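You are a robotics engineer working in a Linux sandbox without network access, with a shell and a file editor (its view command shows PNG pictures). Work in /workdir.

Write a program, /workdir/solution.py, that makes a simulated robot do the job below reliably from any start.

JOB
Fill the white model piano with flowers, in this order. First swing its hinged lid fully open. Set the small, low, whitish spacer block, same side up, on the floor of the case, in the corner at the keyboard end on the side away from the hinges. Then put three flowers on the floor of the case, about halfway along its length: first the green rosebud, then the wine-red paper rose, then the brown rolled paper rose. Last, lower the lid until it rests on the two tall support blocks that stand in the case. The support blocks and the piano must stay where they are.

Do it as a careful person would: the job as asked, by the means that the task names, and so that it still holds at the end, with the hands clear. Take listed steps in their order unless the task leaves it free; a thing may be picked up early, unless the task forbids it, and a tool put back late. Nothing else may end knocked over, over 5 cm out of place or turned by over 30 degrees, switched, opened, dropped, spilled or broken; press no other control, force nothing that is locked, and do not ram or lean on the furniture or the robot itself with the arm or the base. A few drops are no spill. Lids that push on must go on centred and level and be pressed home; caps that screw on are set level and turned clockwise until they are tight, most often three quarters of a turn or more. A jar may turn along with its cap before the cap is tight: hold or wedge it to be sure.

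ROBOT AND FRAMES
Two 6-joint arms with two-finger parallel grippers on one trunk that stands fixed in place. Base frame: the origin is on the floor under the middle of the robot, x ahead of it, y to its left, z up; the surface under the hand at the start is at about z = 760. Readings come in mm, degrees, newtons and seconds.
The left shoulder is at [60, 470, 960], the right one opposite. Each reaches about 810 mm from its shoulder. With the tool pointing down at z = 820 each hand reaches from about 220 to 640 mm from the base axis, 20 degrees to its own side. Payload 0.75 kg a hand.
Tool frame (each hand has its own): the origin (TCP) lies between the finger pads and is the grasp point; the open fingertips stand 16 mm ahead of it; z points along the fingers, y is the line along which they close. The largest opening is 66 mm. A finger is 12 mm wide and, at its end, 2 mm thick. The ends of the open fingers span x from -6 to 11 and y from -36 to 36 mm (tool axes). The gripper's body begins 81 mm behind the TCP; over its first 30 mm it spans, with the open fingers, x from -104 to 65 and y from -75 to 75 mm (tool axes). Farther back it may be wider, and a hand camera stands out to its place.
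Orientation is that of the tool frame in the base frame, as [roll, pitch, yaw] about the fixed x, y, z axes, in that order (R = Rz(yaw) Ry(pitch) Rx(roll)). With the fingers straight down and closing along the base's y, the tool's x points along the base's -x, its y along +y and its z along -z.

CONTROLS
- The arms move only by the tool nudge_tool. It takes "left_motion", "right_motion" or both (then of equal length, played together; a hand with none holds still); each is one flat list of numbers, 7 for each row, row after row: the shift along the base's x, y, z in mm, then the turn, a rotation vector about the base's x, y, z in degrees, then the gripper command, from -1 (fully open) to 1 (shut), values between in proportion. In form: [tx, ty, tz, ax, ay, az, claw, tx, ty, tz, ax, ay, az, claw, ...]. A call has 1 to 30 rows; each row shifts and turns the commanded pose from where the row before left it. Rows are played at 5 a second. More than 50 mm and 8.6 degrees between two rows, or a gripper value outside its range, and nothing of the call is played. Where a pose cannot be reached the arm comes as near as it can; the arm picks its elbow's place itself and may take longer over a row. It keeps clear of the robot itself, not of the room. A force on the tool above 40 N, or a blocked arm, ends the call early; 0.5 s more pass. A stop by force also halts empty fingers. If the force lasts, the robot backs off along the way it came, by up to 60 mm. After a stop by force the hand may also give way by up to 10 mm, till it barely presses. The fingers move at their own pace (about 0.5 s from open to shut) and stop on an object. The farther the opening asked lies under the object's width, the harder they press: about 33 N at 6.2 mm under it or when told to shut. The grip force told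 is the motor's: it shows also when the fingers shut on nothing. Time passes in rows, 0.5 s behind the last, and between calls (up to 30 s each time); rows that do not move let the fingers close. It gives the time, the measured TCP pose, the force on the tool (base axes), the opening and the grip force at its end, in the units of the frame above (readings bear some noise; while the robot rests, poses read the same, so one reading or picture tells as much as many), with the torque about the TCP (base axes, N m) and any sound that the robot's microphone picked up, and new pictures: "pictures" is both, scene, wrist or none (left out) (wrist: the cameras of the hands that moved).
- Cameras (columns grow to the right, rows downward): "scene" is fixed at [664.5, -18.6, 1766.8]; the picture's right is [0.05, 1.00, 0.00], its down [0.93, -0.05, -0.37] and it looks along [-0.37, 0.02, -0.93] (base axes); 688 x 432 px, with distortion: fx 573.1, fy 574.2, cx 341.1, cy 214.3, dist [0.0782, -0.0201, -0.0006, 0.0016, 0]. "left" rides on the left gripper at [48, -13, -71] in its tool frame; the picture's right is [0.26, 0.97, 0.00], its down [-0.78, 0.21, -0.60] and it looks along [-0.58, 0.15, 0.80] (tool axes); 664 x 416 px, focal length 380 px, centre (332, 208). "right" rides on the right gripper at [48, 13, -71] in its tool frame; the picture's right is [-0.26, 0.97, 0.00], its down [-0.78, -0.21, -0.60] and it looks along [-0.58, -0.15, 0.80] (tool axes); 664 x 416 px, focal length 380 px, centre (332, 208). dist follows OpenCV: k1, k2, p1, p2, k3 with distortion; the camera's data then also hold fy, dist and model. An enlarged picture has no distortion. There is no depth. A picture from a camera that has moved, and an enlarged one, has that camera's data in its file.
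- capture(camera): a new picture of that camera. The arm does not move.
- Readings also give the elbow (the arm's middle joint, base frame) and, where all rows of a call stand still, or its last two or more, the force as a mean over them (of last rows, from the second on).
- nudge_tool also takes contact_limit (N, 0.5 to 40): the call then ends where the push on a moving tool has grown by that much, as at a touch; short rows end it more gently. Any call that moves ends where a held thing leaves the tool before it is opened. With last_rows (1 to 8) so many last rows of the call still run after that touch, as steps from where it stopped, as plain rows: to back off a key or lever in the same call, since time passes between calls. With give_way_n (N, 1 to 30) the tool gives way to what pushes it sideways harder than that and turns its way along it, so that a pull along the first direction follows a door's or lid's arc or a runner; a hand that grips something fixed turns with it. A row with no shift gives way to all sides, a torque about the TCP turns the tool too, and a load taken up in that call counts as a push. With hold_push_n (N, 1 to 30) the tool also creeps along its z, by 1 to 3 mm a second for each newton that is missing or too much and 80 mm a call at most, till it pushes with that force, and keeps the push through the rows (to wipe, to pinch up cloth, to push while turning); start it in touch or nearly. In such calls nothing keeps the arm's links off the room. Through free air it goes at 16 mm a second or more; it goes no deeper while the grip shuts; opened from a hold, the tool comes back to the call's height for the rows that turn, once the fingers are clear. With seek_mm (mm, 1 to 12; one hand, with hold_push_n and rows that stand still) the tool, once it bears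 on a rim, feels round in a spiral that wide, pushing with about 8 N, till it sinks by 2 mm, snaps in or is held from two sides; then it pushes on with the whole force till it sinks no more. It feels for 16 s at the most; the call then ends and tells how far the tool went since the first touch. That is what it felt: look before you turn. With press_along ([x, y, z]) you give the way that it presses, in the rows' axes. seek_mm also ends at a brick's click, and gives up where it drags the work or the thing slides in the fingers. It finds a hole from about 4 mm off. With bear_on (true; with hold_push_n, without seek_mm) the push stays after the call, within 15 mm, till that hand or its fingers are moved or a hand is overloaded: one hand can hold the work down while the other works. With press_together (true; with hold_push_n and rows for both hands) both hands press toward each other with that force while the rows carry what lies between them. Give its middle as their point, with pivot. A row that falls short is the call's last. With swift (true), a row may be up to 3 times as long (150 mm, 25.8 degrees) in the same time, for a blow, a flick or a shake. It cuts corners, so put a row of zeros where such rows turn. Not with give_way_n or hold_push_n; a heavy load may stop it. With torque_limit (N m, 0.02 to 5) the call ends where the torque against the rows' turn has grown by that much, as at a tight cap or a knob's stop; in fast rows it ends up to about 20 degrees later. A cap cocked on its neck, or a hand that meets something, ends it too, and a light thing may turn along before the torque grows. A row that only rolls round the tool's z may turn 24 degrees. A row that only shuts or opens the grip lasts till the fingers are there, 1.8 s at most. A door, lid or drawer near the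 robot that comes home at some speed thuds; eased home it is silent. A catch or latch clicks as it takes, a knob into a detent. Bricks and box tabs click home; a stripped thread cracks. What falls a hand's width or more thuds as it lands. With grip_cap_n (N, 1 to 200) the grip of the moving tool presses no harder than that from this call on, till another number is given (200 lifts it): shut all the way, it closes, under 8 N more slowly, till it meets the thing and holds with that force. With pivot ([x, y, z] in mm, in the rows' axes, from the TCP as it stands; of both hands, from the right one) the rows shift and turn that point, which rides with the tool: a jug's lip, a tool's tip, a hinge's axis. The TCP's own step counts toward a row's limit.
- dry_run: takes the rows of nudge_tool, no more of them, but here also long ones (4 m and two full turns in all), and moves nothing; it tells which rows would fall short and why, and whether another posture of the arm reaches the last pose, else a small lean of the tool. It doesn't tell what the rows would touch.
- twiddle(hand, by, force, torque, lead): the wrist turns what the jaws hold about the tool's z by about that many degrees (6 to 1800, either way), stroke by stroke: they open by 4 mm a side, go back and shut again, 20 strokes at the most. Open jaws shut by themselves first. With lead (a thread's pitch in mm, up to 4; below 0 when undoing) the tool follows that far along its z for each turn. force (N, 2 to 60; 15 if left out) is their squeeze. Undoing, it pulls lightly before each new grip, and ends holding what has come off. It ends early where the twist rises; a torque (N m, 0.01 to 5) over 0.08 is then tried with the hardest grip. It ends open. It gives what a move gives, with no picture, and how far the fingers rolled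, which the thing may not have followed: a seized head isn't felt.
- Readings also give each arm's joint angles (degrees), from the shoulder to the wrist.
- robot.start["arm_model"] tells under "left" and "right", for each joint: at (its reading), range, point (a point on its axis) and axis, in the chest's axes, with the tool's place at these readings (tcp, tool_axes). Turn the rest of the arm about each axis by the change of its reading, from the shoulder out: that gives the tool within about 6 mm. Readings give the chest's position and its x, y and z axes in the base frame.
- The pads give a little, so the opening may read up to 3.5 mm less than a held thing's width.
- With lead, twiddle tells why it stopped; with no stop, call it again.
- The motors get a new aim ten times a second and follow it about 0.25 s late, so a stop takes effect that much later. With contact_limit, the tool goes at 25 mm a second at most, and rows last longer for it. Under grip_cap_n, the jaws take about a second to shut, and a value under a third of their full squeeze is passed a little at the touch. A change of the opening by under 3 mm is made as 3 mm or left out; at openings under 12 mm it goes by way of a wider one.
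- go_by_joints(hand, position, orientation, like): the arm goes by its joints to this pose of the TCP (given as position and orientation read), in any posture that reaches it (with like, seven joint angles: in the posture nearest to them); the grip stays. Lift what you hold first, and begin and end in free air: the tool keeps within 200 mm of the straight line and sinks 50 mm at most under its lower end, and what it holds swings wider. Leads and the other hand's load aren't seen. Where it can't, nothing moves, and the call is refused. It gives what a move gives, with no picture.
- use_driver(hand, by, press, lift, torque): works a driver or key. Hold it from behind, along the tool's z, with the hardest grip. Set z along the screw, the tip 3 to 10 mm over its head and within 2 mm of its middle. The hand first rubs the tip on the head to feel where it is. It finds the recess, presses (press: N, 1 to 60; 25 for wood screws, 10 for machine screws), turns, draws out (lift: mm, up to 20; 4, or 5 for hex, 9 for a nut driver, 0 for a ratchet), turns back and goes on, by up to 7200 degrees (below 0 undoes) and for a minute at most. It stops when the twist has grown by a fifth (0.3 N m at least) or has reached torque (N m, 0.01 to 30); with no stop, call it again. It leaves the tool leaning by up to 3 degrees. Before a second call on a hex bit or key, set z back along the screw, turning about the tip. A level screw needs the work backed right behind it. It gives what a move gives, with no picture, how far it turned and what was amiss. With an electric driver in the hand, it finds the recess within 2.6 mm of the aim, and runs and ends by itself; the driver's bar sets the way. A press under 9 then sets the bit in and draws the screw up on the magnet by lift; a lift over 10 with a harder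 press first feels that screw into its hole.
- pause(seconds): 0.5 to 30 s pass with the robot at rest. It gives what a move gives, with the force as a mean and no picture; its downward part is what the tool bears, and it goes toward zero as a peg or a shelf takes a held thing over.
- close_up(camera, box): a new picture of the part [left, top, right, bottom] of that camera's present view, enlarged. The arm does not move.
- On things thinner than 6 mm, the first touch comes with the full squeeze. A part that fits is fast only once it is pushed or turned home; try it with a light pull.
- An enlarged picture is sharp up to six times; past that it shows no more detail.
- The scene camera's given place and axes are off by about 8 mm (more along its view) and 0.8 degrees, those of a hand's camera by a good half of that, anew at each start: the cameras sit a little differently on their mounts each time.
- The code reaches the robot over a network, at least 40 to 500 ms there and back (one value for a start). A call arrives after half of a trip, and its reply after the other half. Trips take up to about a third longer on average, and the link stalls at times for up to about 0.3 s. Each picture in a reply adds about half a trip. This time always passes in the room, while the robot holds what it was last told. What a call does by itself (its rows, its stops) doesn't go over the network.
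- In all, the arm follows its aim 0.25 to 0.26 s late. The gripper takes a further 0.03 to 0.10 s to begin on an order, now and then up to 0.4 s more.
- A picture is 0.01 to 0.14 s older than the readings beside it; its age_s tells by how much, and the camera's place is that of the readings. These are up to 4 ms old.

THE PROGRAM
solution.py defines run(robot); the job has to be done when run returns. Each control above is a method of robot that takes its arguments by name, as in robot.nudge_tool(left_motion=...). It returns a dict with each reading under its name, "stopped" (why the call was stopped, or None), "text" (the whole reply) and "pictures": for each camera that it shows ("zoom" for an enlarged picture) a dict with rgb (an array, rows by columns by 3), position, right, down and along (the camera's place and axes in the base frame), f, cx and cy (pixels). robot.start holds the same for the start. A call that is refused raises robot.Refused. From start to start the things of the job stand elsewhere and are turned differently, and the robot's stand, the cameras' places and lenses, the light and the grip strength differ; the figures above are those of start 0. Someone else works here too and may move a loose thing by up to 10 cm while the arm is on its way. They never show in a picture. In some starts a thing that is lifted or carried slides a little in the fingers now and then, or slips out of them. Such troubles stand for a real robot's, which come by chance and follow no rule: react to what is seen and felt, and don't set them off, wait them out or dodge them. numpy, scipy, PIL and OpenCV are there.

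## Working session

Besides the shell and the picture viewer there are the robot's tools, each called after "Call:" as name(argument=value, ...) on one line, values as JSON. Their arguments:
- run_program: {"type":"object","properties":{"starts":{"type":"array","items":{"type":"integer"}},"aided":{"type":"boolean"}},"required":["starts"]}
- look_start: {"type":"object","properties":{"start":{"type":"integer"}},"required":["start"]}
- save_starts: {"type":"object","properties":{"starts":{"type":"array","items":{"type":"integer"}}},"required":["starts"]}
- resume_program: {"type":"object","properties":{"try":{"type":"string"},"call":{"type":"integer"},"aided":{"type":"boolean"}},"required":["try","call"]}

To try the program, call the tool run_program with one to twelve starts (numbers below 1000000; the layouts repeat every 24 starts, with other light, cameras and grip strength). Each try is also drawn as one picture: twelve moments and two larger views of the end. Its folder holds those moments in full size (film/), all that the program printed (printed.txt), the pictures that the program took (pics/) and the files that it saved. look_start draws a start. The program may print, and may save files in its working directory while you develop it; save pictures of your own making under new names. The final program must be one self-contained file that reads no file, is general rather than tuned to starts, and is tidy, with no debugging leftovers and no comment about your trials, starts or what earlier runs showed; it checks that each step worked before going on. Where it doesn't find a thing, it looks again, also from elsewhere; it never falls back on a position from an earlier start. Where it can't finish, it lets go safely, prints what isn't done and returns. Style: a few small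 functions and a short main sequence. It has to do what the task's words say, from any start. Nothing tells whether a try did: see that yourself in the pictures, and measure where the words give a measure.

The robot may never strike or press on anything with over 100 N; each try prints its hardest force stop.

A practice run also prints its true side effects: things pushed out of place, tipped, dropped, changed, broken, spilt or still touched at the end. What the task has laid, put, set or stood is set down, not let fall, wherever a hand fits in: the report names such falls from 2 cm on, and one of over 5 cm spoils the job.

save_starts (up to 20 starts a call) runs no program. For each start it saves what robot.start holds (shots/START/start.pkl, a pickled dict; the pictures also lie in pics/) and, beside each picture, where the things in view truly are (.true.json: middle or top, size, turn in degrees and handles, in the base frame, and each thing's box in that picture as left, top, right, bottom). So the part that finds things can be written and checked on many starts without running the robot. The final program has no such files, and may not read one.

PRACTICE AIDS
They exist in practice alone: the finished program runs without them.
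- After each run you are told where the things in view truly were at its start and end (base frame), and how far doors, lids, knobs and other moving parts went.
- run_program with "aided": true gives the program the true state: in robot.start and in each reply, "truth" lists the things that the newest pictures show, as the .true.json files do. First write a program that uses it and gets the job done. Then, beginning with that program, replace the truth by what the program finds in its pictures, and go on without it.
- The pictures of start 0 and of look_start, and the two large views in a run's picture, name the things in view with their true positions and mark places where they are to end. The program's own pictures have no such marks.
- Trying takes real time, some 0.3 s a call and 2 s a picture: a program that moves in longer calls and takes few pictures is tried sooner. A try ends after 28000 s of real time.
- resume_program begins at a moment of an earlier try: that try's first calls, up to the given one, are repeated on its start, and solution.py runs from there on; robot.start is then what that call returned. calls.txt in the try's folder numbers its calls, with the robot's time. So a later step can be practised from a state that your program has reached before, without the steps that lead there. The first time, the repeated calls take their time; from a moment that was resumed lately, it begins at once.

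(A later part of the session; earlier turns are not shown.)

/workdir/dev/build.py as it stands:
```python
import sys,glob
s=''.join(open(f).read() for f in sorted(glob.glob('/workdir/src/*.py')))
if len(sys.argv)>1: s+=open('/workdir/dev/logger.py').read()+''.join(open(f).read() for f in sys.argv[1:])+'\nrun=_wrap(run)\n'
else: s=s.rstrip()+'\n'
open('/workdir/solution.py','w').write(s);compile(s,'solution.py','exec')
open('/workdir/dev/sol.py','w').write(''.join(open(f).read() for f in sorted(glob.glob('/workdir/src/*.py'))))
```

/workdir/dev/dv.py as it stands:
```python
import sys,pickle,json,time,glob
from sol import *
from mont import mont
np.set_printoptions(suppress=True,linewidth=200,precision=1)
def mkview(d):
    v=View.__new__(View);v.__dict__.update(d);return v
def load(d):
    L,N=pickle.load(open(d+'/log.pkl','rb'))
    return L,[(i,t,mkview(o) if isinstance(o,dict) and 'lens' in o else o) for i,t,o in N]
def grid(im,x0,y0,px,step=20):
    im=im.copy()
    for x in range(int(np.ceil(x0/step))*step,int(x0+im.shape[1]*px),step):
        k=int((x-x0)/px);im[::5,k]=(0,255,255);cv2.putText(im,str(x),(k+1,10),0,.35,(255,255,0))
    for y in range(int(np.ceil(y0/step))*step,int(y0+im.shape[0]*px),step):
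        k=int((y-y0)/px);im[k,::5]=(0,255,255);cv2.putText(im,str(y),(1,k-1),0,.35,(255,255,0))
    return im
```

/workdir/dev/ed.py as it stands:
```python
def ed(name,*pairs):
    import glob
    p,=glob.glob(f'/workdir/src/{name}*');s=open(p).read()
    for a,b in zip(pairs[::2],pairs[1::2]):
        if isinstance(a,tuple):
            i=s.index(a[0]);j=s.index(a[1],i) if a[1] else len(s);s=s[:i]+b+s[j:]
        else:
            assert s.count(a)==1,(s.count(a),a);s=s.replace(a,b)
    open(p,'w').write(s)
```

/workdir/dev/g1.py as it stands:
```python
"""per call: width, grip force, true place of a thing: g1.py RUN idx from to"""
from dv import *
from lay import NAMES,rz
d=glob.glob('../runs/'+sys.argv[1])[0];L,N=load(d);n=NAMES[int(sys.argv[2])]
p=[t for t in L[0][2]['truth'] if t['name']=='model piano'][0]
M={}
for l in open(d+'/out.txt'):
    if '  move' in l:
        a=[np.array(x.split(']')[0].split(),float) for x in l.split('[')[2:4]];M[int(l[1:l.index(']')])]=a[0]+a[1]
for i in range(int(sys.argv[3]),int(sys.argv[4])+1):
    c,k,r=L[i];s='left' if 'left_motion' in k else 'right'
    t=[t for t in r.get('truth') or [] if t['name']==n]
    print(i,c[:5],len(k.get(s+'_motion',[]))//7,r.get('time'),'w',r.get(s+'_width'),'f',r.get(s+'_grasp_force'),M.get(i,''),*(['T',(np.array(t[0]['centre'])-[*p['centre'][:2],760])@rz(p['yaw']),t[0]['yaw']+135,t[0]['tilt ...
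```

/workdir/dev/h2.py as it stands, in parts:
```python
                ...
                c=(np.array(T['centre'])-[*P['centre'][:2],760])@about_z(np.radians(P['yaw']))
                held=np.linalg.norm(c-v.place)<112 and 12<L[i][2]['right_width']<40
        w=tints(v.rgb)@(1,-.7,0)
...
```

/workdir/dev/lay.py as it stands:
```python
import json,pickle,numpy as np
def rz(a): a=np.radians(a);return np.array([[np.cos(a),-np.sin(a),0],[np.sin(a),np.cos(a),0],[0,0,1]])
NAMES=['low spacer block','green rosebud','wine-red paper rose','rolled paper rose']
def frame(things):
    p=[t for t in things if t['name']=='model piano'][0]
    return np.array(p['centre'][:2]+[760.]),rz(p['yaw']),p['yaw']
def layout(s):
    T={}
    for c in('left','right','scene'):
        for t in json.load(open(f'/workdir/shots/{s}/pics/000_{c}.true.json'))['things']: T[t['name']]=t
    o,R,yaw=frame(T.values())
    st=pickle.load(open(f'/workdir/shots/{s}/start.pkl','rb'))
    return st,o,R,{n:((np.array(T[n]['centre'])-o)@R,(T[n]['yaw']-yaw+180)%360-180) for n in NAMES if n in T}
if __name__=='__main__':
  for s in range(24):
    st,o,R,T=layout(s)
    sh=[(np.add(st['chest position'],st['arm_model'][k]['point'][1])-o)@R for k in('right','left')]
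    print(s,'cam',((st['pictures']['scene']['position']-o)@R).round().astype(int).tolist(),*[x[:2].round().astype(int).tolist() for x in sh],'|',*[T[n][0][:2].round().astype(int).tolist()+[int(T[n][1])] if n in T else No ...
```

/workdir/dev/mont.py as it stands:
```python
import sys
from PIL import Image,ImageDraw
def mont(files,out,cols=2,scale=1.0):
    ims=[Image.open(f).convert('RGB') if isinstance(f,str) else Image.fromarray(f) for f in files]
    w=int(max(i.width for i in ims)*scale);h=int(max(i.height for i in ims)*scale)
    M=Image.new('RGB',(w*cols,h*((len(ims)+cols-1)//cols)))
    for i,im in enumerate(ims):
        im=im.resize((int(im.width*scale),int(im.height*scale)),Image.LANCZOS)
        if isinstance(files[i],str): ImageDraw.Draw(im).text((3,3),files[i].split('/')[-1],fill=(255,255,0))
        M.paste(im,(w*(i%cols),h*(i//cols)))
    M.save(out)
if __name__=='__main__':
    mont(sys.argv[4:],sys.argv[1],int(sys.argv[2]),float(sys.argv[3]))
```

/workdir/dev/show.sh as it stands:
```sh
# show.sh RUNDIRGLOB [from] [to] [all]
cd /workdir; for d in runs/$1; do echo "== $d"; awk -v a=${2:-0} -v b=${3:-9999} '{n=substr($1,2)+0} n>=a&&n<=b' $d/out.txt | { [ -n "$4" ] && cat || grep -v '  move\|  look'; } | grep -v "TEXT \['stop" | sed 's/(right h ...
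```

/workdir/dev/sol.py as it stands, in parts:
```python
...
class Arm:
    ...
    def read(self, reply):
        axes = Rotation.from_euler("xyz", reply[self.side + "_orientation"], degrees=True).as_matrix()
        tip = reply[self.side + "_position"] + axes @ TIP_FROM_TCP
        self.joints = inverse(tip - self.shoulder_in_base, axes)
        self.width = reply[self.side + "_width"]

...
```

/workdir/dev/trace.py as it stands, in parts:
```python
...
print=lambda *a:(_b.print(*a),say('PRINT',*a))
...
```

Call:
run_program(starts=[150,151,152,153,154,155], aided=true)

```text
start 150: the program ran to its end; ended at 1064 s after 673 calls; force stops 0; side effects: none; picture: runs/055_start150/film.png
truly, at the start (base frame, mm): piano lid middle [499.0, -68.0, 873.0], turned to 11.9 degrees (shut 12.0, open 96.0); low spacer block middle [451.0, -214.0, 768.0], turned -98.0 degrees; piano case front corner top [415.0, -68.0, 835.0], turned -135.0 degrees; green rosebud middle [308.0, -98.0, 773.0], turned 13.0 degrees; piano case top [513.0, -57.0, 835.0], turned -135.0 degrees; wine-red paper rose middle [393.0, -181.0, 774.0], turned -1.0 degrees; rolled paper rose middle [410.0, 82.0, 768.0], turned 98.0 degrees; tall support block middle [445.0, -38.0, 853.0], turned -135.0 degrees; model piano middle [488.0, -78.0, 808.0], turned -135.0 degrees; tall support block middle [530.0, -124.0, 853.0], turned -135.0 degrees
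truly, at the end (base frame, mm): piano lid middle [551.0, -17.0, 923.0], turned to 96.0 degrees (shut 12.0, open 96.0); low spacer block middle [451.0, -214.0, 768.0], turned -98.0 degrees; piano case front corner top [415.0, -68.0, 835.0], turned -135.0 degrees; green rosebud middle [308.0, -98.0, 773.0], turned 13.0 degrees; piano case top [513.0, -57.0, 835.0], turned -135.0 degrees; wine-red paper rose middle [426.0, -161.0, 774.0], turned -27.0 degrees; rolled paper rose middle [410.0, 82.0, 768.0], turned 98.0 degrees; piece of cream muslin middle [449.0, -721.0, 860.0], its own corners [[473.0, -599.0, 861.0], [329.0, -734.0, 861.0], [422.0, -838.0, 861.0], [566.0, -703.0, 861.0]], 100% lying open; sanding block middle [530.0, -361.0, 775.0], turned -45.0 degrees; sponge middle [647.0, -484.0, 776.0]; tall support block middle [530.0, -124.0, 853.0], turned -135.0 degrees
truly, parts that move: piano lid turns from 12 (shut) to 96 (open) degrees: 11.9 at the start, 11.9 to 96 on the way, 96 at the end

start 151: the program ran to its end; ended at 1348 s after 1066 calls; force stops 0; side effects: none; picture: runs/055_start151/film.png
truly, at the start (base frame, mm): piano lid middle [499.0, -68.0, 873.0], turned to 11.9 degrees (shut 12.0, open 96.0); low spacer block middle [412.0, -200.0, 768.0], turned 109.0 degrees; green rosebud middle [288.0, -69.0, 773.0], turned -156.0 degrees; piano case top [513.0, -57.0, 835.0], turned -135.0 degrees; wine-red paper rose middle [368.0, -162.0, 774.0], turned 10.0 degrees; rolled paper rose middle [524.0, 97.0, 768.0], turned 65.0 degrees; tall support block middle [445.0, -38.0, 853.0], turned -135.0 degrees; tall support block middle [530.0, -124.0, 853.0], turned -135.0 degrees; model piano middle [488.0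, -78.0, 808.0], turned -135.0 degrees; sanding block middle [530.0, -361.0, 775.0], turned -45.0 degrees
truly, at the end (base frame, mm): piano lid middle [551.0, -17.0, 923.0], turned to 96.0 degrees (shut 12.0, open 96.0); low spacer block middle [412.0, -200.0, 768.0], turned 109.0 degrees; piano case front corner top [415.0, -68.0, 835.0], turned -135.0 degrees; green rosebud middle [288.0, -69.0, 773.0], turned -156.0 degrees; piano case top [513.0, -57.0, 835.0], turned -135.0 degrees; wine-red paper rose middle [398.0, -143.0, 774.0], turned -21.0 degrees; rolled paper rose middle [524.0, 97.0, 768.0], turned 65.0 degrees; piece of cream muslin middle [449.0, -721.0, 860.0], its own corners [[473.0, -599.0, 861.0], [329.0, -734.0, 861.0], [422.0, -838.0, 861.0], [566.0, -703.0, 861.0]], 100% lying open; sanding block middle [530.0, -361.0, 775.0], turned -45.0 degrees; tall support block middle [530.0, -124.0, 853.0], turned -135.0 degrees; sponge middle [647.0, -484.0, 776.0]
truly, parts that move: piano lid turns from 12 (shut) to 96 (open) degrees: 11.9 at the start, 11.9 to 96 on the way, 96 at the end
Trouble: the wine-red paper rose is not in the right hand
Trouble: the wine-red paper rose is not in the right hand
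Trouble: the wine-red paper rose is not in the right hand

start 152: the program ran to its end; ended at 756 s after 564 calls; force stops 0; side effects: none; picture: runs/055_start152/film.png
truly, at the start (base frame, mm): piano lid middle [499.0, -68.0, 873.0], turned to 11.9 degrees (shut 12.0, open 96.0); low spacer block middle [424.0, -210.0, 768.0], turned -27.0 degrees; piano case front corner top [415.0, -68.0, 835.0], turned -135.0 degrees; green rosebud middle [319.0, -76.0, 773.0], turned 101.0 degrees; piano case top [513.0, -57.0, 835.0], turned -135.0 degrees; wine-red paper rose middle [380.0, -134.0, 774.0], turned 143.0 degrees; rolled paper rose middle [570.0, 167.0, 768.0], turned -153.0 degrees; tall support block middle [445.0, -38.0, 853.0], turned -135.0 degrees; tall support block middle [530.0, -124.0, 853.0], turned -135.0 degrees; model piano middle [488.0, -78.0, 808.0], turned -135.0 degrees
truly, at the end (base frame, mm): piano lid middle [551.0, -17.0, 923.0], turned to 96.0 degrees (shut 12.0, open 96.0); low spacer block middle [424.0, -210.0, 768.0], turned -27.0 degrees; piano case front corner top [415.0, -68.0, 835.0], turned -135.0 degrees; green rosebud middle [319.0, -76.0, 773.0], turned 101.0 degrees; piano case top [513.0, -57.0, 835.0], turned -135.0 degrees; wine-red paper rose middle [408.0, -156.0, 774.0], turned -6.0 degrees; rolled paper rose middle [570.0, 167.0, 768.0], turned -153.0 degrees; piece of cream muslin middle [449.0, -721.0, 860.0], its own corners [[473.0, -599.0, 861.0], [329.0, -734.0, 861.0], [422.0, -837.0, 861.0], [566.0, -703.0, 861.0]], 100% lying open; sanding block middle [530.0, -361.0, 775.0], turned -45.0 degrees; tall support block middle [530.0, -124.0, 853.0], turned -135.0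 degrees; sponge middle [647.0, -484.0, 776.0]
truly, parts that move: piano lid turns from 12 (shut) to 96 (open) degrees: 11.9 at the start, 11.9 to 96 on the way, 96 at the end

start 153: the program ran to its end; ended at 881 s after 666 calls; force stops 0; side effects: none; picture: runs/055_start153/film.png
truly, at the start (base frame, mm): piano lid middle [499.0, -68.0, 873.0], turned to 11.9 degrees (shut 12.0, open 96.0); low spacer block middle [447.0, -194.0, 768.0], turned -173.0 degrees; green rosebud middle [330.0, -97.0, 773.0], turned -113.0 degrees; piano case top [513.0, -57.0, 835.0], turned -135.0 degrees; wine-red paper rose middle [374.0, -156.0, 774.0], turned 115.0 degrees; rolled paper rose middle [624.0, 184.0, 768.0], turned -47.0 degrees; tall support block middle [445.0, -38.0, 853.0], turned -135.0 degrees; model piano middle [488.0, -78.0, 808.0], turned -135.0 degrees; tall support block middle [530.0, -124.0, 853.0], turned -135.0 degrees
truly, at the end (base frame, mm): piano lid middle [551.0, -17.0, 923.0], turned to 96.0 degrees (shut 12.0, open 96.0); low spacer block middle [447.0, -194.0, 768.0], turned -173.0 degrees; piano case front corner top [415.0, -68.0, 835.0], turned -135.0 degrees; green rosebud middle [330.0, -97.0, 773.0], turned -113.0 degrees; piano case top [513.0, -57.0, 835.0], turned -135.0 degrees; wine-red paper rose middle [392.0, -194.0, 774.0], turned 83.0 degrees; rolled paper rose middle [624.0, 184.0, 768.0], turned -47.0 degrees; sanding block middle [530.0, -361.0, 775.0], turned -45.0 degrees; piece of cream muslin middle [449.0, -721.0, 860.0], its own corners [[473.0, -599.0, 861.0], [329.0, -734.0, 861.0], [422.0, -838.0, 861.0], [566.0, -703.0, 861.0]], 100% lying open; tall support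 block middle [530.0, -124.0, 853.0], turned -135.0 degrees; sponge middle [647.0, -484.0, 776.0]
truly, parts that move: piano lid turns from 12 (shut) to 96 (open) degrees: 11.9 at the start, 11.9 to 96 on the way, 96 at the end
Trouble: the wine-red paper rose is not where it was
Trouble: LOST

start 154: the program ran to its end; ended at 739 s after 573 calls; force stops 0; side effects: none; picture: runs/055_start154/film.png
truly, at the start (base frame, mm): piano lid middle [499.0, -68.0, 873.0], turned to 11.9 degrees (shut 12.0, open 96.0); low spacer block middle [445.0, -198.0, 768.0], turned -105.0 degrees; green rosebud middle [289.0, -70.0, 773.0], turned -79.0 degrees; piano case top [513.0, -57.0, 835.0], turned -135.0 degrees; wine-red paper rose middle [368.0, -141.0, 774.0], turned -21.0 degrees; rolled paper rose middle [549.0, 187.0, 768.0], turned 19.0 degrees; tall support block middle [530.0, -124.0, 853.0], turned -135.0 degrees; model piano middle [488.0, -78.0, 808.0], turned -135.0 degrees; sanding block middle [530.0, -361.0, 775.0], turned -45.0 degrees
truly, at the end (base frame, mm): piano lid middle [551.0, -17.0, 923.0], turned to 96.0 degrees (shut 12.0, open 96.0); low spacer block middle [445.0, -198.0, 768.0], turned -105.0 degrees; piano case front corner top [415.0, -68.0, 835.0], turned -135.0 degrees; green rosebud middle [289.0, -70.0, 773.0], turned -79.0 degrees; piano case top [513.0, -57.0, 835.0], turned -135.0 degrees; wine-red paper rose middle [392.0, -180.0, 774.0], turned 101.0 degrees; rolled paper rose middle [549.0, 187.0, 768.0], turned 19.0 degrees; sanding block middle [530.0, -361.0, 775.0], turned -45.0 degrees; piece of cream muslin middle [449.0, -721.0, 860.0], its own corners [[473.0, -599.0, 861.0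], [329.0, -734.0, 861.0], [422.0, -838.0, 861.0], [566.0, -703.0, 861.0]], 100% lying open; tall support block middle [530.0, -124.0, 853.0], turned -135.0 degrees; sponge middle [647.0, -484.0, 776.0]
truly, parts that move: piano lid turns from 12 (shut) to 96 (open) degrees: 11.9 at the start, 11.9 to 96 on the way, 96 at the end

start 155: the program ran to its end; ended at 885 s after 648 calls; force stops 0; side effects: none; picture: runs/055_start155/film.png
truly, at the start (base frame, mm): piano lid middle [499.0, -68.0, 873.0], turned to 11.9 degrees (shut 12.0, open 96.0); low spacer block middle [450.0, -194.0, 768.0], turned -173.0 degrees; green rosebud middle [302.0, -59.0, 773.0], turned 165.0 degrees; piano case top [513.0, -57.0, 835.0], turned -135.0 degrees; wine-red paper rose middle [366.0, -166.0, 774.0], turned -114.0 degrees; rolled paper rose middle [516.0, 143.0, 768.0], turned -20.0 degrees; tall support block middle [530.0, -124.0, 853.0], turned -135.0 degrees; model piano middle [488.0, -78.0, 808.0], turned -135.0 degrees
truly, at the end (base frame, mm): piano lid middle [551.0, -17.0, 923.0], turned to 96.0 degrees (shut 12.0, open 96.0); low spacer block middle [450.0, -194.0, 768.0], turned -173.0 degrees; piano case front corner top [415.0, -68.0, 835.0], turned -135.0 degrees; green rosebud middle [302.0, -59.0, 773.0], turned 165.0 degrees; piano case top [513.0, -57.0, 835.0], turned -135.0 degrees; wine-red paper rose middle [391.0, -196.0, 774.0], turned -90.0 degrees; rolled paper rose middle [516.0, 143.0, 768.0], turned -20.0 degrees; sanding block middle [530.0, -361.0, 775.0], turned -45.0 degrees; piece of cream muslin middle [449.0, -721.0, 860.0], its own corners [[473.0, -599.0, 861.0], [329.0, -734.0, 861.0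], [422.0, -838.0, 861.0], [566.0, -703.0, 861.0]], 100% lying open; tall support block middle [530.0, -124.0, 853.0], turned -135.0 degrees; sponge middle [647.0, -484.0, 776.0]
truly, parts that move: piano lid turns from 12 (shut) to 96 (open) degrees: 11.9 at the start, 11.9 to 96 on the way, 96 at the end
Trouble: LOST
```

```bash
cd /workdir; grep HOP runs/055*/out.txt | cut -c10-
```

```text
start150/out.txt:[156] HOP 0 -20 25.3 [0.6, 0.6, 0.8, 0.7, 0.8, 0.6, 0.5]
start150/out.txt:[274] HOP 1 30 25.7 [0.3, 0.4, 0.7, 0.5, 0.7, 0.4, 0.4]
start150/out.txt:[395] HOP 2 -20 26.0 [0.4, 0.3, 0.2, 0.5, 0.4, 0.5, 0.3]
start150/out.txt:[534] HOP 3 -20 25.1 [0.5, 0.5, 0.9, 0.6, 0.4, 0.9, 0.6]
start150/out.txt:[664] HOP 4 -20 25.3 [0.3, 0.5, 0.5, 0.3, 0.3, 0.6, 0.6]
start151/out.txt:[313] HOP 0 30 27.0 [0.5, 0.4, 0.3, 0.4, 0.4, 0.3, 0.1]
start151/out.txt:[405] HOP 1 30 27.0 [0.6, 0.5, 0.3, 0.7, 0.5, 0.6, 0.4]
start151/out.txt:[673] HOP 2 30 27.0 [0.2, 0.2, 0.3, 0.6, 0.5, 0.4, 0.5]
start151/out.txt:[809] HOP 3 30 23.4 [1.0, 1.2, 1.0, 1.2, 1.1, 1.5, 1.3]
start151/out.txt:[1058] HOP 4 30 27.9 [0.6, 0.1, 0.2, 0.3, 0.5, 0.2, 0.3]
start152/out.txt:[149] HOP 0 -20 26.1 [0.3, 0.6, 0.4, 0.5, 0.5, 0.2, 0.6]
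start152/out.txt:[251] HOP 1 -20 26.4 [0.5, 0.3, 0.4, 0.4, 0.3, 0.3, 0.3]
start152/out.txt:[352] HOP 2 30 26.4 [0.6, 0.4, 0.3, 0.6, 0.1, 0.2, 0.4]
start152/out.txt:[454] HOP 3 -20 26.7 [0.5, 0.5, 0.6, 0.4, 0.3, 0.4, 0.4]
start152/out.txt:[555] HOP 4 -20 26.7 [0.6, 0.8, 0.6, 0.6, 0.5, 0.4, 0.7]
start153/out.txt:[147] HOP 0 -40 27.1 [0.4, 0.2, 0.3, 0.2, 0.4, 0.2, 0.4]
start153/out.txt:[256] HOP 1 -20 26.4 [0.8, 0.3, 0.6, 0.9, 0.4, 0.6, 0.5]
start153/out.txt:[341] HOP 2 -20 27.5 [0.3, 0.6, 0.3, 0.4, 0.2, 0.1, 0.4]
start153/out.txt:[442] HOP 3 -20 26.4 [0.4, 0.2, 0.4, 0.5, 0.5, 0.2, 0.4]
start153/out.txt:[538] HOP 4 -20 25.5 [0.1]
start153/out.txt:[655] HOP 4 -20 26.6 [0.4, 0.3, 0.6, 0.4, 0.5, 0.5, 0.5]
start154/out.txt:[160] HOP 0 30 26.2 [0.6, 0.4, 0.5, 0.7, 0.6, 1.0, 0.8]
start154/out.txt:[271] HOP 1 -30 26.2 [0.6, 0.7, 0.7, 0.7, 0.8, 0.7, 0.4]
start154/out.txt:[372] HOP 2 -20 26.6 [0.3, 0.2, 0.3, 0.5, 0.1, 0.2, 0.2]
start154/out.txt:[482] HOP 3 -20 26.6 [0.5, 0.4, 0.2, 0.4, 0.3, 0.3, 0.5]
start154/out.txt:[565] HOP 4 30 27.8 [0.4, 0.2, 0.7, 0.5, 0.5, 0.5, 0.5]
start155/out.txt:[133] HOP 0 30 27.1 [0.4, 0.5, 0.3, 0.5, 0.7, 0.1, 0.5]
start155/out.txt:[253] HOP 1 -20 25.2 [0.5, 0.9, 0.4, 0.4, 0.7, 0.7, 0.7]
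start155/out.txt:[337] HOP 2 -25 27.4 [0.3, 0.1, 0.3, 0.3, 0.1]
start155/out.txt:[432] HOP 2 30 26.4 [0.3, 0.5, 0.4, 0.7, 0.5, 0.4, 0.5]
start155/out.txt:[516] HOP 3 -20 27.6 [0.5, 0.3, 0.4, 0.4, 0.7, 0.2, 0.3]
start155/out.txt:[637] HOP 4 -20 25.9 [0.8, 0.7, 0.4, 0.4, 0.5, 0.4, 0.6]
```

```bash
cd /workdir/dev; grep "plan_grasp\|match\|PRINT\|HOP" ../runs/055_start151/out.txt | sed 's/plan_grasp.*->/plan ->/; s/  */ /g' | cut -c1-110; python3 g1.py 055_start151 2 45 280 | awk '$3>1' | cut -c1-110 | sed 's/nudge//; s/  */ /g'
```

```text
[45] plan -> [144.2 -25. 0. ] yaw 244 lean -20 open 49 room 17.3 (1s)
[47] match wine-r -> 0.84 [144.4 -24.4 0. ] 63 TRUE [144.2 -25.5 14. ] tilt 0 (0s)
[216] PRINT Trouble: the wine-red paper rose is not in the right hand
[223] plan -> [137.4 -39.6 0. ] yaw 425 lean 30 open 50 room 15.3 (1s)
[225] match wine-r -> 0.93 [139.6 -37.4 0. ] 54 TRUE [136.5 -40.3 14. ] tilt 0 (0s)
[313] HOP 0 30 27.0 [0.5, 0.4, 0.3, 0.4, 0.4, 0.3, 0.1]
[325] plan -> [110.7 -16.2 0. ] yaw 45 lean 30 open 49 room 15.5 (1s)
[327] match wine-r -> 0.91 [112.9 -14.8 0. ] 31 TRUE [110.3 -15.6 14. ] tilt 0 (0s)
[405] HOP 1 30 27.0 [0.6, 0.5, 0.3, 0.7, 0.5, 0.6, 0.4]
[417] plan -> [169.6 -50.2 0. ] yaw -39 lean 30 open 49 room 15.7 (1s)
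[419] match wine-r -> 0.93 [173.1 -52.2 0. ] -52 TRUE [172.5 -49.5 14. ] tilt 0 (0s)
[576] PRINT Trouble: the wine-red paper rose is not in the right hand
[583] plan -> [154.4 -42.1 0. ] yaw -26 lean 30 open 49 room 18.0 (1s)
[585] match wine-r -> 0.92 [158.2 -43.5 0. ] -38 TRUE [157. -41. 14.] tilt 0 (0s)
[673] HOP 2 30 27.0 [0.2, 0.2, 0.3, 0.6, 0.5, 0.4, 0.5]
[684] plan -> [108.7 -15.9 0. ] yaw 34 lean 30 open 49 room 15.2 (1s)
[686] match wine-r -> 0.90 [111.3 -14. 0. ] 21 TRUE [108.9 -14.1 14. ] tilt 0 (0s)
[809] HOP 3 30 23.4 [1.0, 1.2, 1.0, 1.2, 1.1, 1.5, 1.3]
[821] plan -> [167. -49.6 0. ] yaw 317 lean 30 open 50 room 15.3 (1s)
[823] match wine-r -> 0.97 [169.5 -51.3 0. ] -54 TRUE [169.7 -48.1 14. ] tilt 0 (0s)
[989] PRINT Trouble: the wine-red paper rose is not in the right hand
[996] plan -> [150.5 -37.8 0. ] yaw -31 lean 30 open 49 room 18.0 (1s)
[998] match wine-r -> 0.93 [153.6 -39.3 0. ] -44 TRUE [152.7 -36.8 14. ] tilt 0 (0s)
[1058] HOP 4 30 27.9 [0.6, 0.1, 0.2, 0.3, 0.5, 0.2, 0.3]
46 17 96.4 w 49.0 f 0.2 [148.7 -11.5 43.2] T [144.2 -25.5 14. ] 145.0 0 
48 6 100.0 w 49.0 f 0.0 [147. -18.6 28. ] T [144.2 -25.5 14. ] 145.0 0 
49 9 102.5 w 49.0 f 0.1 [144.5 -27.9 4.4] T [144.2 -25.5 14. ] 145.0 0 
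50 5 104.2 w 49.0 f 0.0 [143.9 -27.9 4.7] T [144.2 -25.5 14. ] 145.0 0 
51 3 105.7 w 29.1 f 0.1 T [145. -26.2 14. ] 144.0 0 
60 3 114.7 w 27.9 f 0.0 T [144.2 -25.5 14. ] 145.0 0 
69 3 123.2 w 27.9 f 0.1 T [144.2 -25.5 14. ] 145.0 0 
78 3 132.2 w 27.2 f 0.3 T [143.5 -26.2 14. ] 145.0 0 
87 3 141.6 w 27.7 f 0.0 T [143.5 -26.2 14. ] 145.0 0 
96 3 150.2 w 25.8 f 0.5 T [142.8 -25.5 14. ] 146.0 0 
105 3 158.9 w 25.6 f 0.1 T [140. -29.7 14. ] 152.0 0 
114 3 167.4 w 24.9 f 0.5 T [140. -29.7 14. ] 152.0 0 
123 3 176.5 w 23.9 f 0.8 T [140. -31.1 14. ] 154.0 0 
132 6 185.5 w 23.8 f 0.1 [141. -28.1 14.2] T [139.3 -33.2 14. ] 156.0 0 
141 6 194.6 w 23.8 f 0.1 [143.4 -26.5 3.6] T [138.6 -35.4 14. ] 158.0 0 
142 5 196.3 w 23.8 f 0.1 [142.9 -27.4 4.1] T [139.3 -36.1 14. ] 159.0 0 
143 3 198.3 w 23.8 f 0.1 T [139.3 -36.1 14. ] 159.0 0 
152 3 207.1 w 22.8 f 0.1 T [137.9 -36.1 14. ] 160.0 0 
161 3 215.9 w 22.8 f 0.2 T [137.9 -36.1 14. ] 161.0 0 
170 3 224.5 w 21.9 f 0.0 T [137.2 -36.8 14. ] 163.0 0 
179 3 233.5 w 20.7 f 0.0 T [135.8 -38.2 14. ] 166.0 0 
188 3 242.6 w 20.7 f 0.1 T [136.5 -38.9 14. ] 166.0 0 
197 3 251.7 w 19.8 f 0.1 T [136.5 -38.9 14. ] 166.0 0 
206 3 260.4 w 19.8 f 0.0 T [136.5 -40.3 14. ] 164.0 0 
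215 10 270.3 w 19.8 f 0.1 [142.5 -27.2 30.4] T [136.5 -40.3 14. ] 164.0 0 
218 2 276.2 w 28.9 f 0.0 T [136.5 -40.3 14. ] 164.0 0 
219 11 279.2 w 28.9 f 0.1 [141.3 -27.4 76.5] T [136.5 -40.3 14. ] 164.0 0 
220 17 283.4 w 28.9 f 0.0 [347.6 164.6 343.3] T [136.5 -40.3 14. ] 164.0 0 
224 26 292.4 w 49.8 f 0.0 [145.2 -23.6 43.9] T [136.5 -40.3 14. ] 164.0 0 
226 6 296.1 w 49.8 f 0.0 [143.6 -31.1 26.6] T [136.5 -40.3 14. ] 164.0 0 
227 9 298.6 w 49.8 f 0.1 [138.9 -41.7 3.4] T [136.5 -40.3 14. ] 164.0 0 
228 5 300.3 w 49.8 f 0.0 [135. -44.1 5.8] T [136.5 -40.3 14. ] 164.0 0 
229 5 302.0 w 49.8 f 0.0 [135.6 -43.4 5.2] T [136.5 -40.3 14. ] 164.0 0 
230 3 303.7 w 29.8 f 0.1 T [136.5 -40.3 14. ] 164.0 0 
239 3 312.3 w 28.9 f 0.1 T [136.5 -40.3 14. ] 164.0 0 
248 3 320.9 w 28.9 f 0.0 T [136.5 -40.3 14. ] 163.0 0 
257 3 330.1 w 27.7 f 0.1 T [135.8 -39.6 14. ] 161.0 0 
266 3 338.9 w 27.0 f 0.3 T [136.5 -38.9 14. ] 161.0 0 
275 6 348.0 w 27.0 f 0.0 [135.3 -42.9 14.3] T [137.2 -39.6 21. ] 161.0 0 
```

```bash
cd /workdir/dev; cat > p10.py <<'E'
"""red pinch: initial offset (rose - tip, along the pointing direction and across) vs outcome"""
from dv import *
from lay import NAMES,rz
import re
R=[]
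for g in sys.argv[1:]:
  for d in sorted(glob.glob('../runs/'+g)):
    try: L,N=load(d);p=[t for t in L[0][2]['truth'] if t['name']=='model piano'][0]
    except Exception: continue
    def T(i):
        for j in range(i,0,-1):
            t=[t for t in L[j][2].get('truth') or [] if t['name']==NAMES[2]]
            if t: return (np.array(t[0]['centre'])-[*p['centre'][:2],760])@rz(p['yaw']),t[0]['yaw']+225
    lines=open(d+'/out.txt').read().split('\n');plan=None;state=0;prev=None
    for l in lines:
        if not l.startswith('['): continue
        try: i=int(l[1:l.index(']')])
        except Exception: continue
        if 'plan_grasp' in l: plan=re.search(r'yaw (-?\d+) lean (-?\d+)',l);state=0
        elif 'match' in l and 'wine' in l and plan: state=1;prev=None
        elif '  move' in l and state:
            a=[np.array(x.split(']')[0].split(),float) for x in l.split('[')[2:4]]
            if state==1 and prev and i-prev[0]>5: state=2;i0,tip=prev
            if state==2 and a[0][2]>tip[2]+15:
                yaw,lean=map(int,plan.groups());A=rz(yaw)*(-1 if lean>0 else 1)
                (r0,y0),(r1,y1)=T(i0),T(i);o=(r0-tip)@A;o1=(r1-a[0]-a[1])@A
                R.append((lean,*o,(y0-yaw+90)%180-90,o1[0]-o[0],r1[2]-r0[2]>10,L[i][2]['right_width'],int(d.split('start')[1])));state=0
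            prev=i,a[0]+a[1]
R=np.array(R);np.save('p10.npy',R);print(len(R),R[:,6].mean())
for lo,hi in((-60,-27),(-27,-12),(-12,12),(12,33),(33,60)):
    A=R[(R[:,0]>lo)&(R[:,0]<=hi)];G=A[A[:,6]>0]
    print(lo,hi,len(A),'fail',len(A)-len(G),'off',G[:,1:4].mean(0),G[:,1:4].std(0),'drift %.1f +- %.1f'%(G[:,5].mean(),G[:,5].std()))
print(R[R[:,6]==0])
E
python3 p10.py '049*' '05*'
```

```text
149 0.9463087248322147
-60 -27 10 fail 0 off [-5.2  1.3  8. ] [0.8 1.7 0.6] drift -0.1 +- 1.6
-27 -12 48 fail 3 off [-2.7  0.6  8.7] [1.3 1.8 0.7] drift -0.3 +- 1.0
-12 12 49 fail 0 off [-0.9  0.6  6.8] [1.8 1.9 6.8] drift 0.2 +- 1.3
12 33 31 fail 3 off [-4.   0.1 -8.3] [1.  1.5 0.8] drift -0.3 +- 1.0
33 60 11 fail 2 off [-6.6 -0.  -8.1] [1.2 1.8 0.6] drift -1.3 +- 0.9
[[ 40.   -6.1   0.6  -8.  -32.   -0.9   0.   26.8 119. ]
 [-15.   -2.4   2.2   9.9 -14.    0.9   0.   26.7 122. ]
 [ 30.   -3.7  -0.6  -7.8  42.   23.    0.   26.4 144. ]
 [-20.   -3.7   3.8   9.2 -20.    0.5   0.   26.2 148. ]
 [ 35.   -6.7  -0.5  -7.8  -4.   20.4   0.   19.5 221. ]
 [-20.   -2.4  -0.8   9.3  -9.   16.8   0.   19.8 151. ]
 [ 30.   -4.4  -2.3  -8.1  -7.   16.3   0.   19.8 151. ]
 [ 30.   -4.2  -1.6  -7.5   8.   19.3   0.   19.9 151. ]]
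```

```bash
cd /workdir/dev; python3 -c "
import numpy as np
R=np.load('p10.npy');print(np.sort(R[R[:,6]>0,7])[:12])"; sed -n 75,400p ../src/10_base.py
```

```text
[22.8 23.4 23.9 24.  24.  24.1 24.1 24.5 24.5 24.6 24.6 24.8]
def turn_vector(matrix):
    return Rotation.from_matrix(matrix).as_rotvec()


def about_y(angle):
    return turn([0, angle, 0])


def about_z(angle):
    return turn([0, 0, angle])


def hand_axes(yaw, lean=0.0):
    """Fingers down, the camera on the side of yaw; lean tips the fingers away from that side (degrees)."""
    return about_z(np.radians(yaw)) @ about_y(np.radians(lean)) @ np.diag([1.0, -1.0, -1.0])


def lid_axes(angle):
    """Columns: outward along the lid, along the hinge, out of the lid's top."""
    return about_y(-np.radians(angle))


def along_outline(polygon, step):
    """Points along an anticlockwise polygon, and their outward normals."""
    points, normals = [], []
    for a, b in zip(polygon, np.roll(polygon, -1, 0)):
        length = np.linalg.norm(b - a)
        count = max(1, round(length / step))
        points += [a + (b - a) * (i + 0.5) / count for i in range(count)]
        normals += [np.array([b[1] - a[1], a[0] - b[0]]) / length] * count
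    return np.array(points), np.array(normals)


def at_height(points, z):
    points = np.asarray(points, float)[..., :2]
    return np.concatenate([points, np.full_like(points[..., :1], z)], -1)


def lid_edge(angle, step):
    points, normals = along_outline(LID, step)
    axes = lid_axes(angle)
    return HINGE + at_height(points, 3) @ axes.T, at_height(normals, 0) @ axes.T


# ---------------------------------------------------------------- pictures

class View:
    """A picture with its camera's place and axes (rows: right, down, along)."""

    def __init__(self, picture, place=None, axes=None):
        self.lens = np.array([[picture["f"], 0, picture["cx"] - 0.5],
                              [0, picture.get("fy", picture["f"]), picture["cy"] - 0.5],
                              [0, 0, 1]])
        self.rgb = np.ascontiguousarray(picture["rgb"], np.uint8)
        if picture.get("dist") is not None:
            self.rgb = cv2.undistort(self.rgb, self.lens, np.array(picture["dist"], float))
        self.size = np.array(self.rgb.shape[1::-1])
        told = np.array([picture["right"], picture["down"], picture["along"]])
        self.place = np.array(picture["position"] if place is None else place, float)
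        self.axes = Rotation.from_matrix(told).as_matrix() if axes is None else axes

    def project(self, points):
        q = (np.asarray(points, float) - self.place) @ (self.lens @ self.axes).T
        return q[..., :2] / np.maximum(q[..., 2:], 1e-3)

    def shows(self, points):
        pixels = self.project(points)
        return ((pixels > 1) & (pixels < self.size - 2)).all(-1)

    def locate(self, pixels, z):
        """Where the rays through these pixels reach the height z."""
        rays = at_height(pixels, 1) @ np.linalg.inv(self.lens).T @ self.axes
        return self.place + rays * (z - self.place[2]) / rays[..., 2:]

    def colours(self, points):
        """The picture's colours at a two-dimensional array of points."""
        pixels = np.clip(self.project(points), -9, 9999).astype(np.float32)
        return cv2.remap(self.rgb, pixels, None, cv2.INTER_CUBIC, borderMode=cv2.BORDER_REPLICATE)

    def from_above(self, corner, size, z, cell=CELL):
        """The picture laid onto the level z (columns x, rows y), and where it is valid."""
        grid = at_height(corner + cell * np.indices(size).T, z)
        return self.colours(grid), self.shows(grid)


def blur(image, sigma):
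    return cv2.GaussianBlur(image, (0, 0), sigma)


def lightness(rgb):
    return np.log(cv2.cvtColor(rgb, cv2.COLOR_RGB2GRAY).astype(np.float32) + 8)


def grain(rgb):
    """The fine pattern of a surface, freed of light and shade."""
    light = lightness(rgb)
    fine = blur(light, 1.2) - blur(light, 4)
    return fine / np.sqrt(blur(fine * fine, 5) + 1e-5)


# ---------------------------------------------------------------- piano and table

def search_piano(view):
    """The piano's rough place and turn in the base frame, from the lid's outline."""
    corner, size, cell = np.array([100.0, -600.0]), (400, 480), 2.5
    level = TABLE_IN_BASE + RIM + 16
    rgb, valid = view.from_above(corner, size, level, cell)
    slope = np.dstack(np.gradient(blur(lightness(rgb), 1.5))[::-1])
    slope *= valid[..., None] / (np.linalg.norm(slope, axis=2, keepdims=True) + 0.03)
    points, normals = lid_edge(LID_SHUT, 4)
    slant = view.axes[2, :2] / view.axes[2, 2]
    best = (-np.inf,)
    for yaw in np.radians(np.arange(0, 360, 3)):
        p, n = points @ about_z(yaw).T, normals @ about_z(yaw).T
        spots = p[:, :2] - (p[:, 2:] + TABLE_IN_BASE - level) * slant
        columns, rows = (np.round(spots / cell).astype(int) + 64).T
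        pattern = np.zeros((129, 129, 2), np.float32)
        pattern[rows, columns] = -n[:, :2]
        _, score, _, spot = cv2.minMaxLoc(cv2.matchTemplate(slope, pattern, cv2.TM_CCORR))
        if score > best[0]:
            best = score, at_height(corner + cell * (np.array(spot) + 64), TABLE_IN_BASE), yaw
    return best[1], about_z(best[2])


def align_to_lid(view):
    """Shift and turn the view's camera till the shut lid's outline fits its picture.
    Returns the share of the outline that lies on an edge."""
    (points, normals), steps = lid_edge(LID_SHUT, 2), np.arange(-100, 101) / 4
    middle, rows = points.mean(0), np.arange(len(points))
    effects = np.c_[normals[:, :2], (normals * (points - middle)).sum(1), np.cross(points, normals)[:, 2]]
    for spread in np.outer((1, 0.15), (7, 7, 0.04, 0.05)):
        grey = view.colours(points[:, None] + normals[:, None] * steps[:, None]).mean(2)
        fall = -np.gradient(cv2.GaussianBlur(grey, (13, 1), 2), axis=1) / np.median(grey[:, :80])
        edges = np.tanh(np.sqrt(fall.clip(0) / 0.03))

        def under(x):
            return map_coordinates(edges, [rows, 100 - 4 * effects @ x], order=1)

        x = differential_evolution(lambda x: -under(x).mean(), np.c_[-spread, spread],
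                                   strategy="rand1bin", popsize=25, tol=1e-3, seed=0, polish=False).x
        view.place = about_z(x[3]) @ (view.place + x[2] * (view.place - middle)) + at_height(x, 0)
        view.axes = view.axes @ about_z(x[3]).T
    return (under(x) > 0.35).mean()


def camera_from(points, pixels, view):
    """The camera place and axes, near the view's, that show the points at these pixels."""
    _, spin, shift = cv2.solvePnP(points, pixels, view.lens, None,
                                  turn_vector(view.axes).reshape(3, 1),
                                  (-view.axes @ view.place).reshape(3, 1), True)
    return (-turn(spin).T @ shift).ravel(), turn(spin)


def summit(before, top, after):
    return 0.5 * (before - after) / min(before - 2 * top + after, -1e-6)


class TableMap:
    """The table's grain as the scene camera sees it."""

    def __init__(self, views):
        self.grain = np.zeros(MAP_SIZE[::-1], np.float32)
        for view in views:
            rgb, valid = view.from_above(MAP_CORNER, MAP_SIZE, 0)
            self.grain[valid] = grain(rgb)[valid]

    def matches(self, view, reach, step, least, half=16):
        """Points of the table and the view's pixels that show them."""
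        rgb, valid = view.from_above(MAP_CORNER, MAP_SIZE, 0)
        seen, rim, pairs = grain(rgb), half + reach, []
        valid = cv2.erode((valid & (self.grain != 0)).astype(np.uint8), np.ones((2 * half,) * 2))
        below = (view.place[:2] - MAP_CORNER) / CELL
        for y in range(rim, MAP_SIZE[1] - rim, step):
            for x in range(rim, MAP_SIZE[0] - rim, step):
                if not valid[y, x] or CELL * np.hypot(*(below - (x, y))) > 2 * view.place[2]:
                    continue
                fit = cv2.matchTemplate(self.grain[y - rim:y + rim, x - rim:x + rim],
                                        seen[y - half:y + half, x - half:x + half],
                                        cv2.TM_CCOEFF_NORMED)
                _, top, _, (i, j) = cv2.minMaxLoc(fit)
                if top > least and 0 < min(i, j) and max(i, j) < 2 * reach:
                    pairs.append([(x + i - reach + summit(*fit[j, i - 1:i + 2]),
                                   y + j - reach + summit(*fit[j - 1:j + 2, i])), (x, y)])
        pairs = at_height(MAP_CORNER + CELL * np.reshape(pairs, (-1, 2, 2)), 0)
        return pairs[:, 0], view.project(pairs[:, 1])

    def register(self, view, twists=(0,)):
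        """Give the view its true camera pose. Returns the matches, or None if it can't."""
        place, axes = view.place, view.axes
        step = int(np.clip(place[2] / 8, 12, 30))
        for twist in twists:
            view.place, view.axes = place, axes @ about_z(np.radians(twist))
            for reach, least, slack in ((70, 0.4, 1.5), (8, 0.55, 0.6), (3, 0.65, 0.4)):
                points, pixels = self.matches(view, reach, step, least)
                if len(points) < 12:
                    break
                _, agree = cv2.findHomography(view.locate(pixels, 0)[:, :2], points[:, :2],
                                              cv2.RANSAC, slack)
                if agree is None or agree.sum() < (10 if reach > 3 else 20):
                    break
                points, pixels = points[agree.ravel() > 0], pixels[agree.ravel() > 0]
                view.place, view.axes = camera_from(points, pixels, view)
                if np.linalg.norm(view.place - place) > 80:
                    break
            else:
                return points, pixels
        view.place, view.axes = place, axes
        return None


class TableTop:
    """Where the table's top is and where it is bare, by its colour in the scene camera's view."""

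    def __init__(self, view):
        grid = at_height(TOP_CORNER + TOP_CELL * np.indices(TOP_SIZE).T, 0)
        tint, shown = tints(view.colours(grid), 0.8), in_sight(view, grid, LID_SHUT)
        tint -= np.median(tint[shown & (np.linalg.norm(grid, axis=2) < 160)], axis=0)
        other = (np.abs(tint[..., :2].sum(2)) > 0.17) | (np.abs(tint[..., 2]) > 0.8)
        bare = cv2.medianBlur((~(shown & other)).astype(np.uint8), 3)
        self.rooms = TOP_CELL * cv2.distanceTransform(bare, cv2.DIST_L2, 5)
        self.mask = cv2.morphologyEx(bare, cv2.MORPH_CLOSE,
                                     cv2.getStructuringElement(cv2.MORPH_ELLIPSE, (25, 25))) > 0

    @staticmethod
    def cells(points):
        cells = np.clip(np.round((points[..., :2] - TOP_CORNER) / TOP_CELL), 0, np.subtract(TOP_SIZE, 1))
        return cells[..., 1].astype(int), cells[..., 0].astype(int)

    def holds(self, points):
        return self.mask[self.cells(points)]

    def bare_round(self, points):
        return self.rooms[self.cells(points)]


class Scene:
    """The fixed camera, placed in the piano's frame."""

    def __init__(self, robot):
        self.robot = robot
        for _ in range(3):
            self.whole = View(robot.capture(camera="scene")["pictures"]["scene"])
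            told_place, told_axes = self.whole.place, self.whole.axes
            origin, axes = search_piano(self.whole)
            self.whole.place, self.whole.axes = (told_place - origin) @ axes, told_axes @ axes
            self.lid_view = self.look_at((-10, 10, RIM + 16))
            if self.align() > 0.55:
                break
        else:
            raise Trouble("the piano was not found")
        self.base_axes = self.whole.axes.T @ told_axes
        self.base_place = self.whole.place - self.base_axes @ told_place
        self.base_place[2] = -TABLE_IN_BASE
        self.tiles = list(self.survey())
        self.table, self.top = TableMap(self.tiles), TableTop(self.whole)

    def align(self):
        share = align_to_lid(self.lid_view)
        self.whole.place, self.whole.axes = self.lid_view.place, self.lid_view.axes
        return share

    def look_at(self, point, cell=CELL):
        """A close-up round the point, with pixels of about this size."""
        whole = self.whole
        depth = (point - whole.place) @ whole.axes[2]
        size = np.round(whole.size / np.clip(depth / whole.lens[0, 0] / cell, 1, 6))
        corner = np.clip(np.round(whole.project(point) - size / 2), 0, whole.size - size)
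        reply = self.robot.close_up(camera="scene", box=[int(v) for v in (*corner, *(corner + size))])
        return View(reply["pictures"]["zoom"], whole.place, whole.axes)

    def survey(self):
        """Close-ups of the table all round the piano."""
        for x in (170, 0, -170, -320):
            for y in (-70, 110):
                yield self.look_at((x, y, 0))

    def level(self, hand_views):
        """Take out the camera's tilt: only a level map agrees with the hands' pictures."""
        place = self.whole.place
        found = [(view, self.table.register(view, (0, -4, 4, -8, 8))) for view in hand_views]

        def misfit(tilt):
            errors = [0.1 * tilt]
            for view, (points, pixels) in (pair for pair in found if pair[1]):
                rays = (points - place) @ turn(np.radians([*tilt, 0])).T
                points = place - rays * place[2] / rays[:, 2:]
                view.place, view.axes = camera_from(points, pixels, view)
                errors.append((view.project(points) - pixels).ravel())
            return np.concatenate(errors)

        level = misfit(np.zeros(2))
        slopes = np.column_stack([misfit(step) - level for step in np.eye(2)])
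        tilt = np.linalg.lstsq(slopes, -level, rcond=None)[0]
        righting = turn(np.radians([*tilt, 0]))
        self.lid_view.place, self.lid_view.axes = righting @ place, self.whole.axes @ righting.T
        self.align()
        for tile in self.tiles:
            tile.place, tile.axes = self.whole.place, self.whole.axes
        self.table, self.top = TableMap(self.tiles), TableTop(self.whole)
```

```bash
cd /workdir/dev; python3 - <<'E'
from ed import ed
ed('30',"np.arange(width, 19, -0.6)","np.arange(width, 21, -0.6)")
E
cd ..; python3 dev/build.py; cp -r src dev/src_056; awk '{ if (length>m) m=length } END {print m}' solution.py; python3 -m pyflakes solution.py 2>&1 | head -3; grep -n -i "truth\|trial\|debug\|start [0-9]\|TODO" solution.py; md5sum solution.py
```

```text
118
python3.13: No module named pyflakes
54e5e711c9bda3ba1d8fce581ee9c492  solution.py
```

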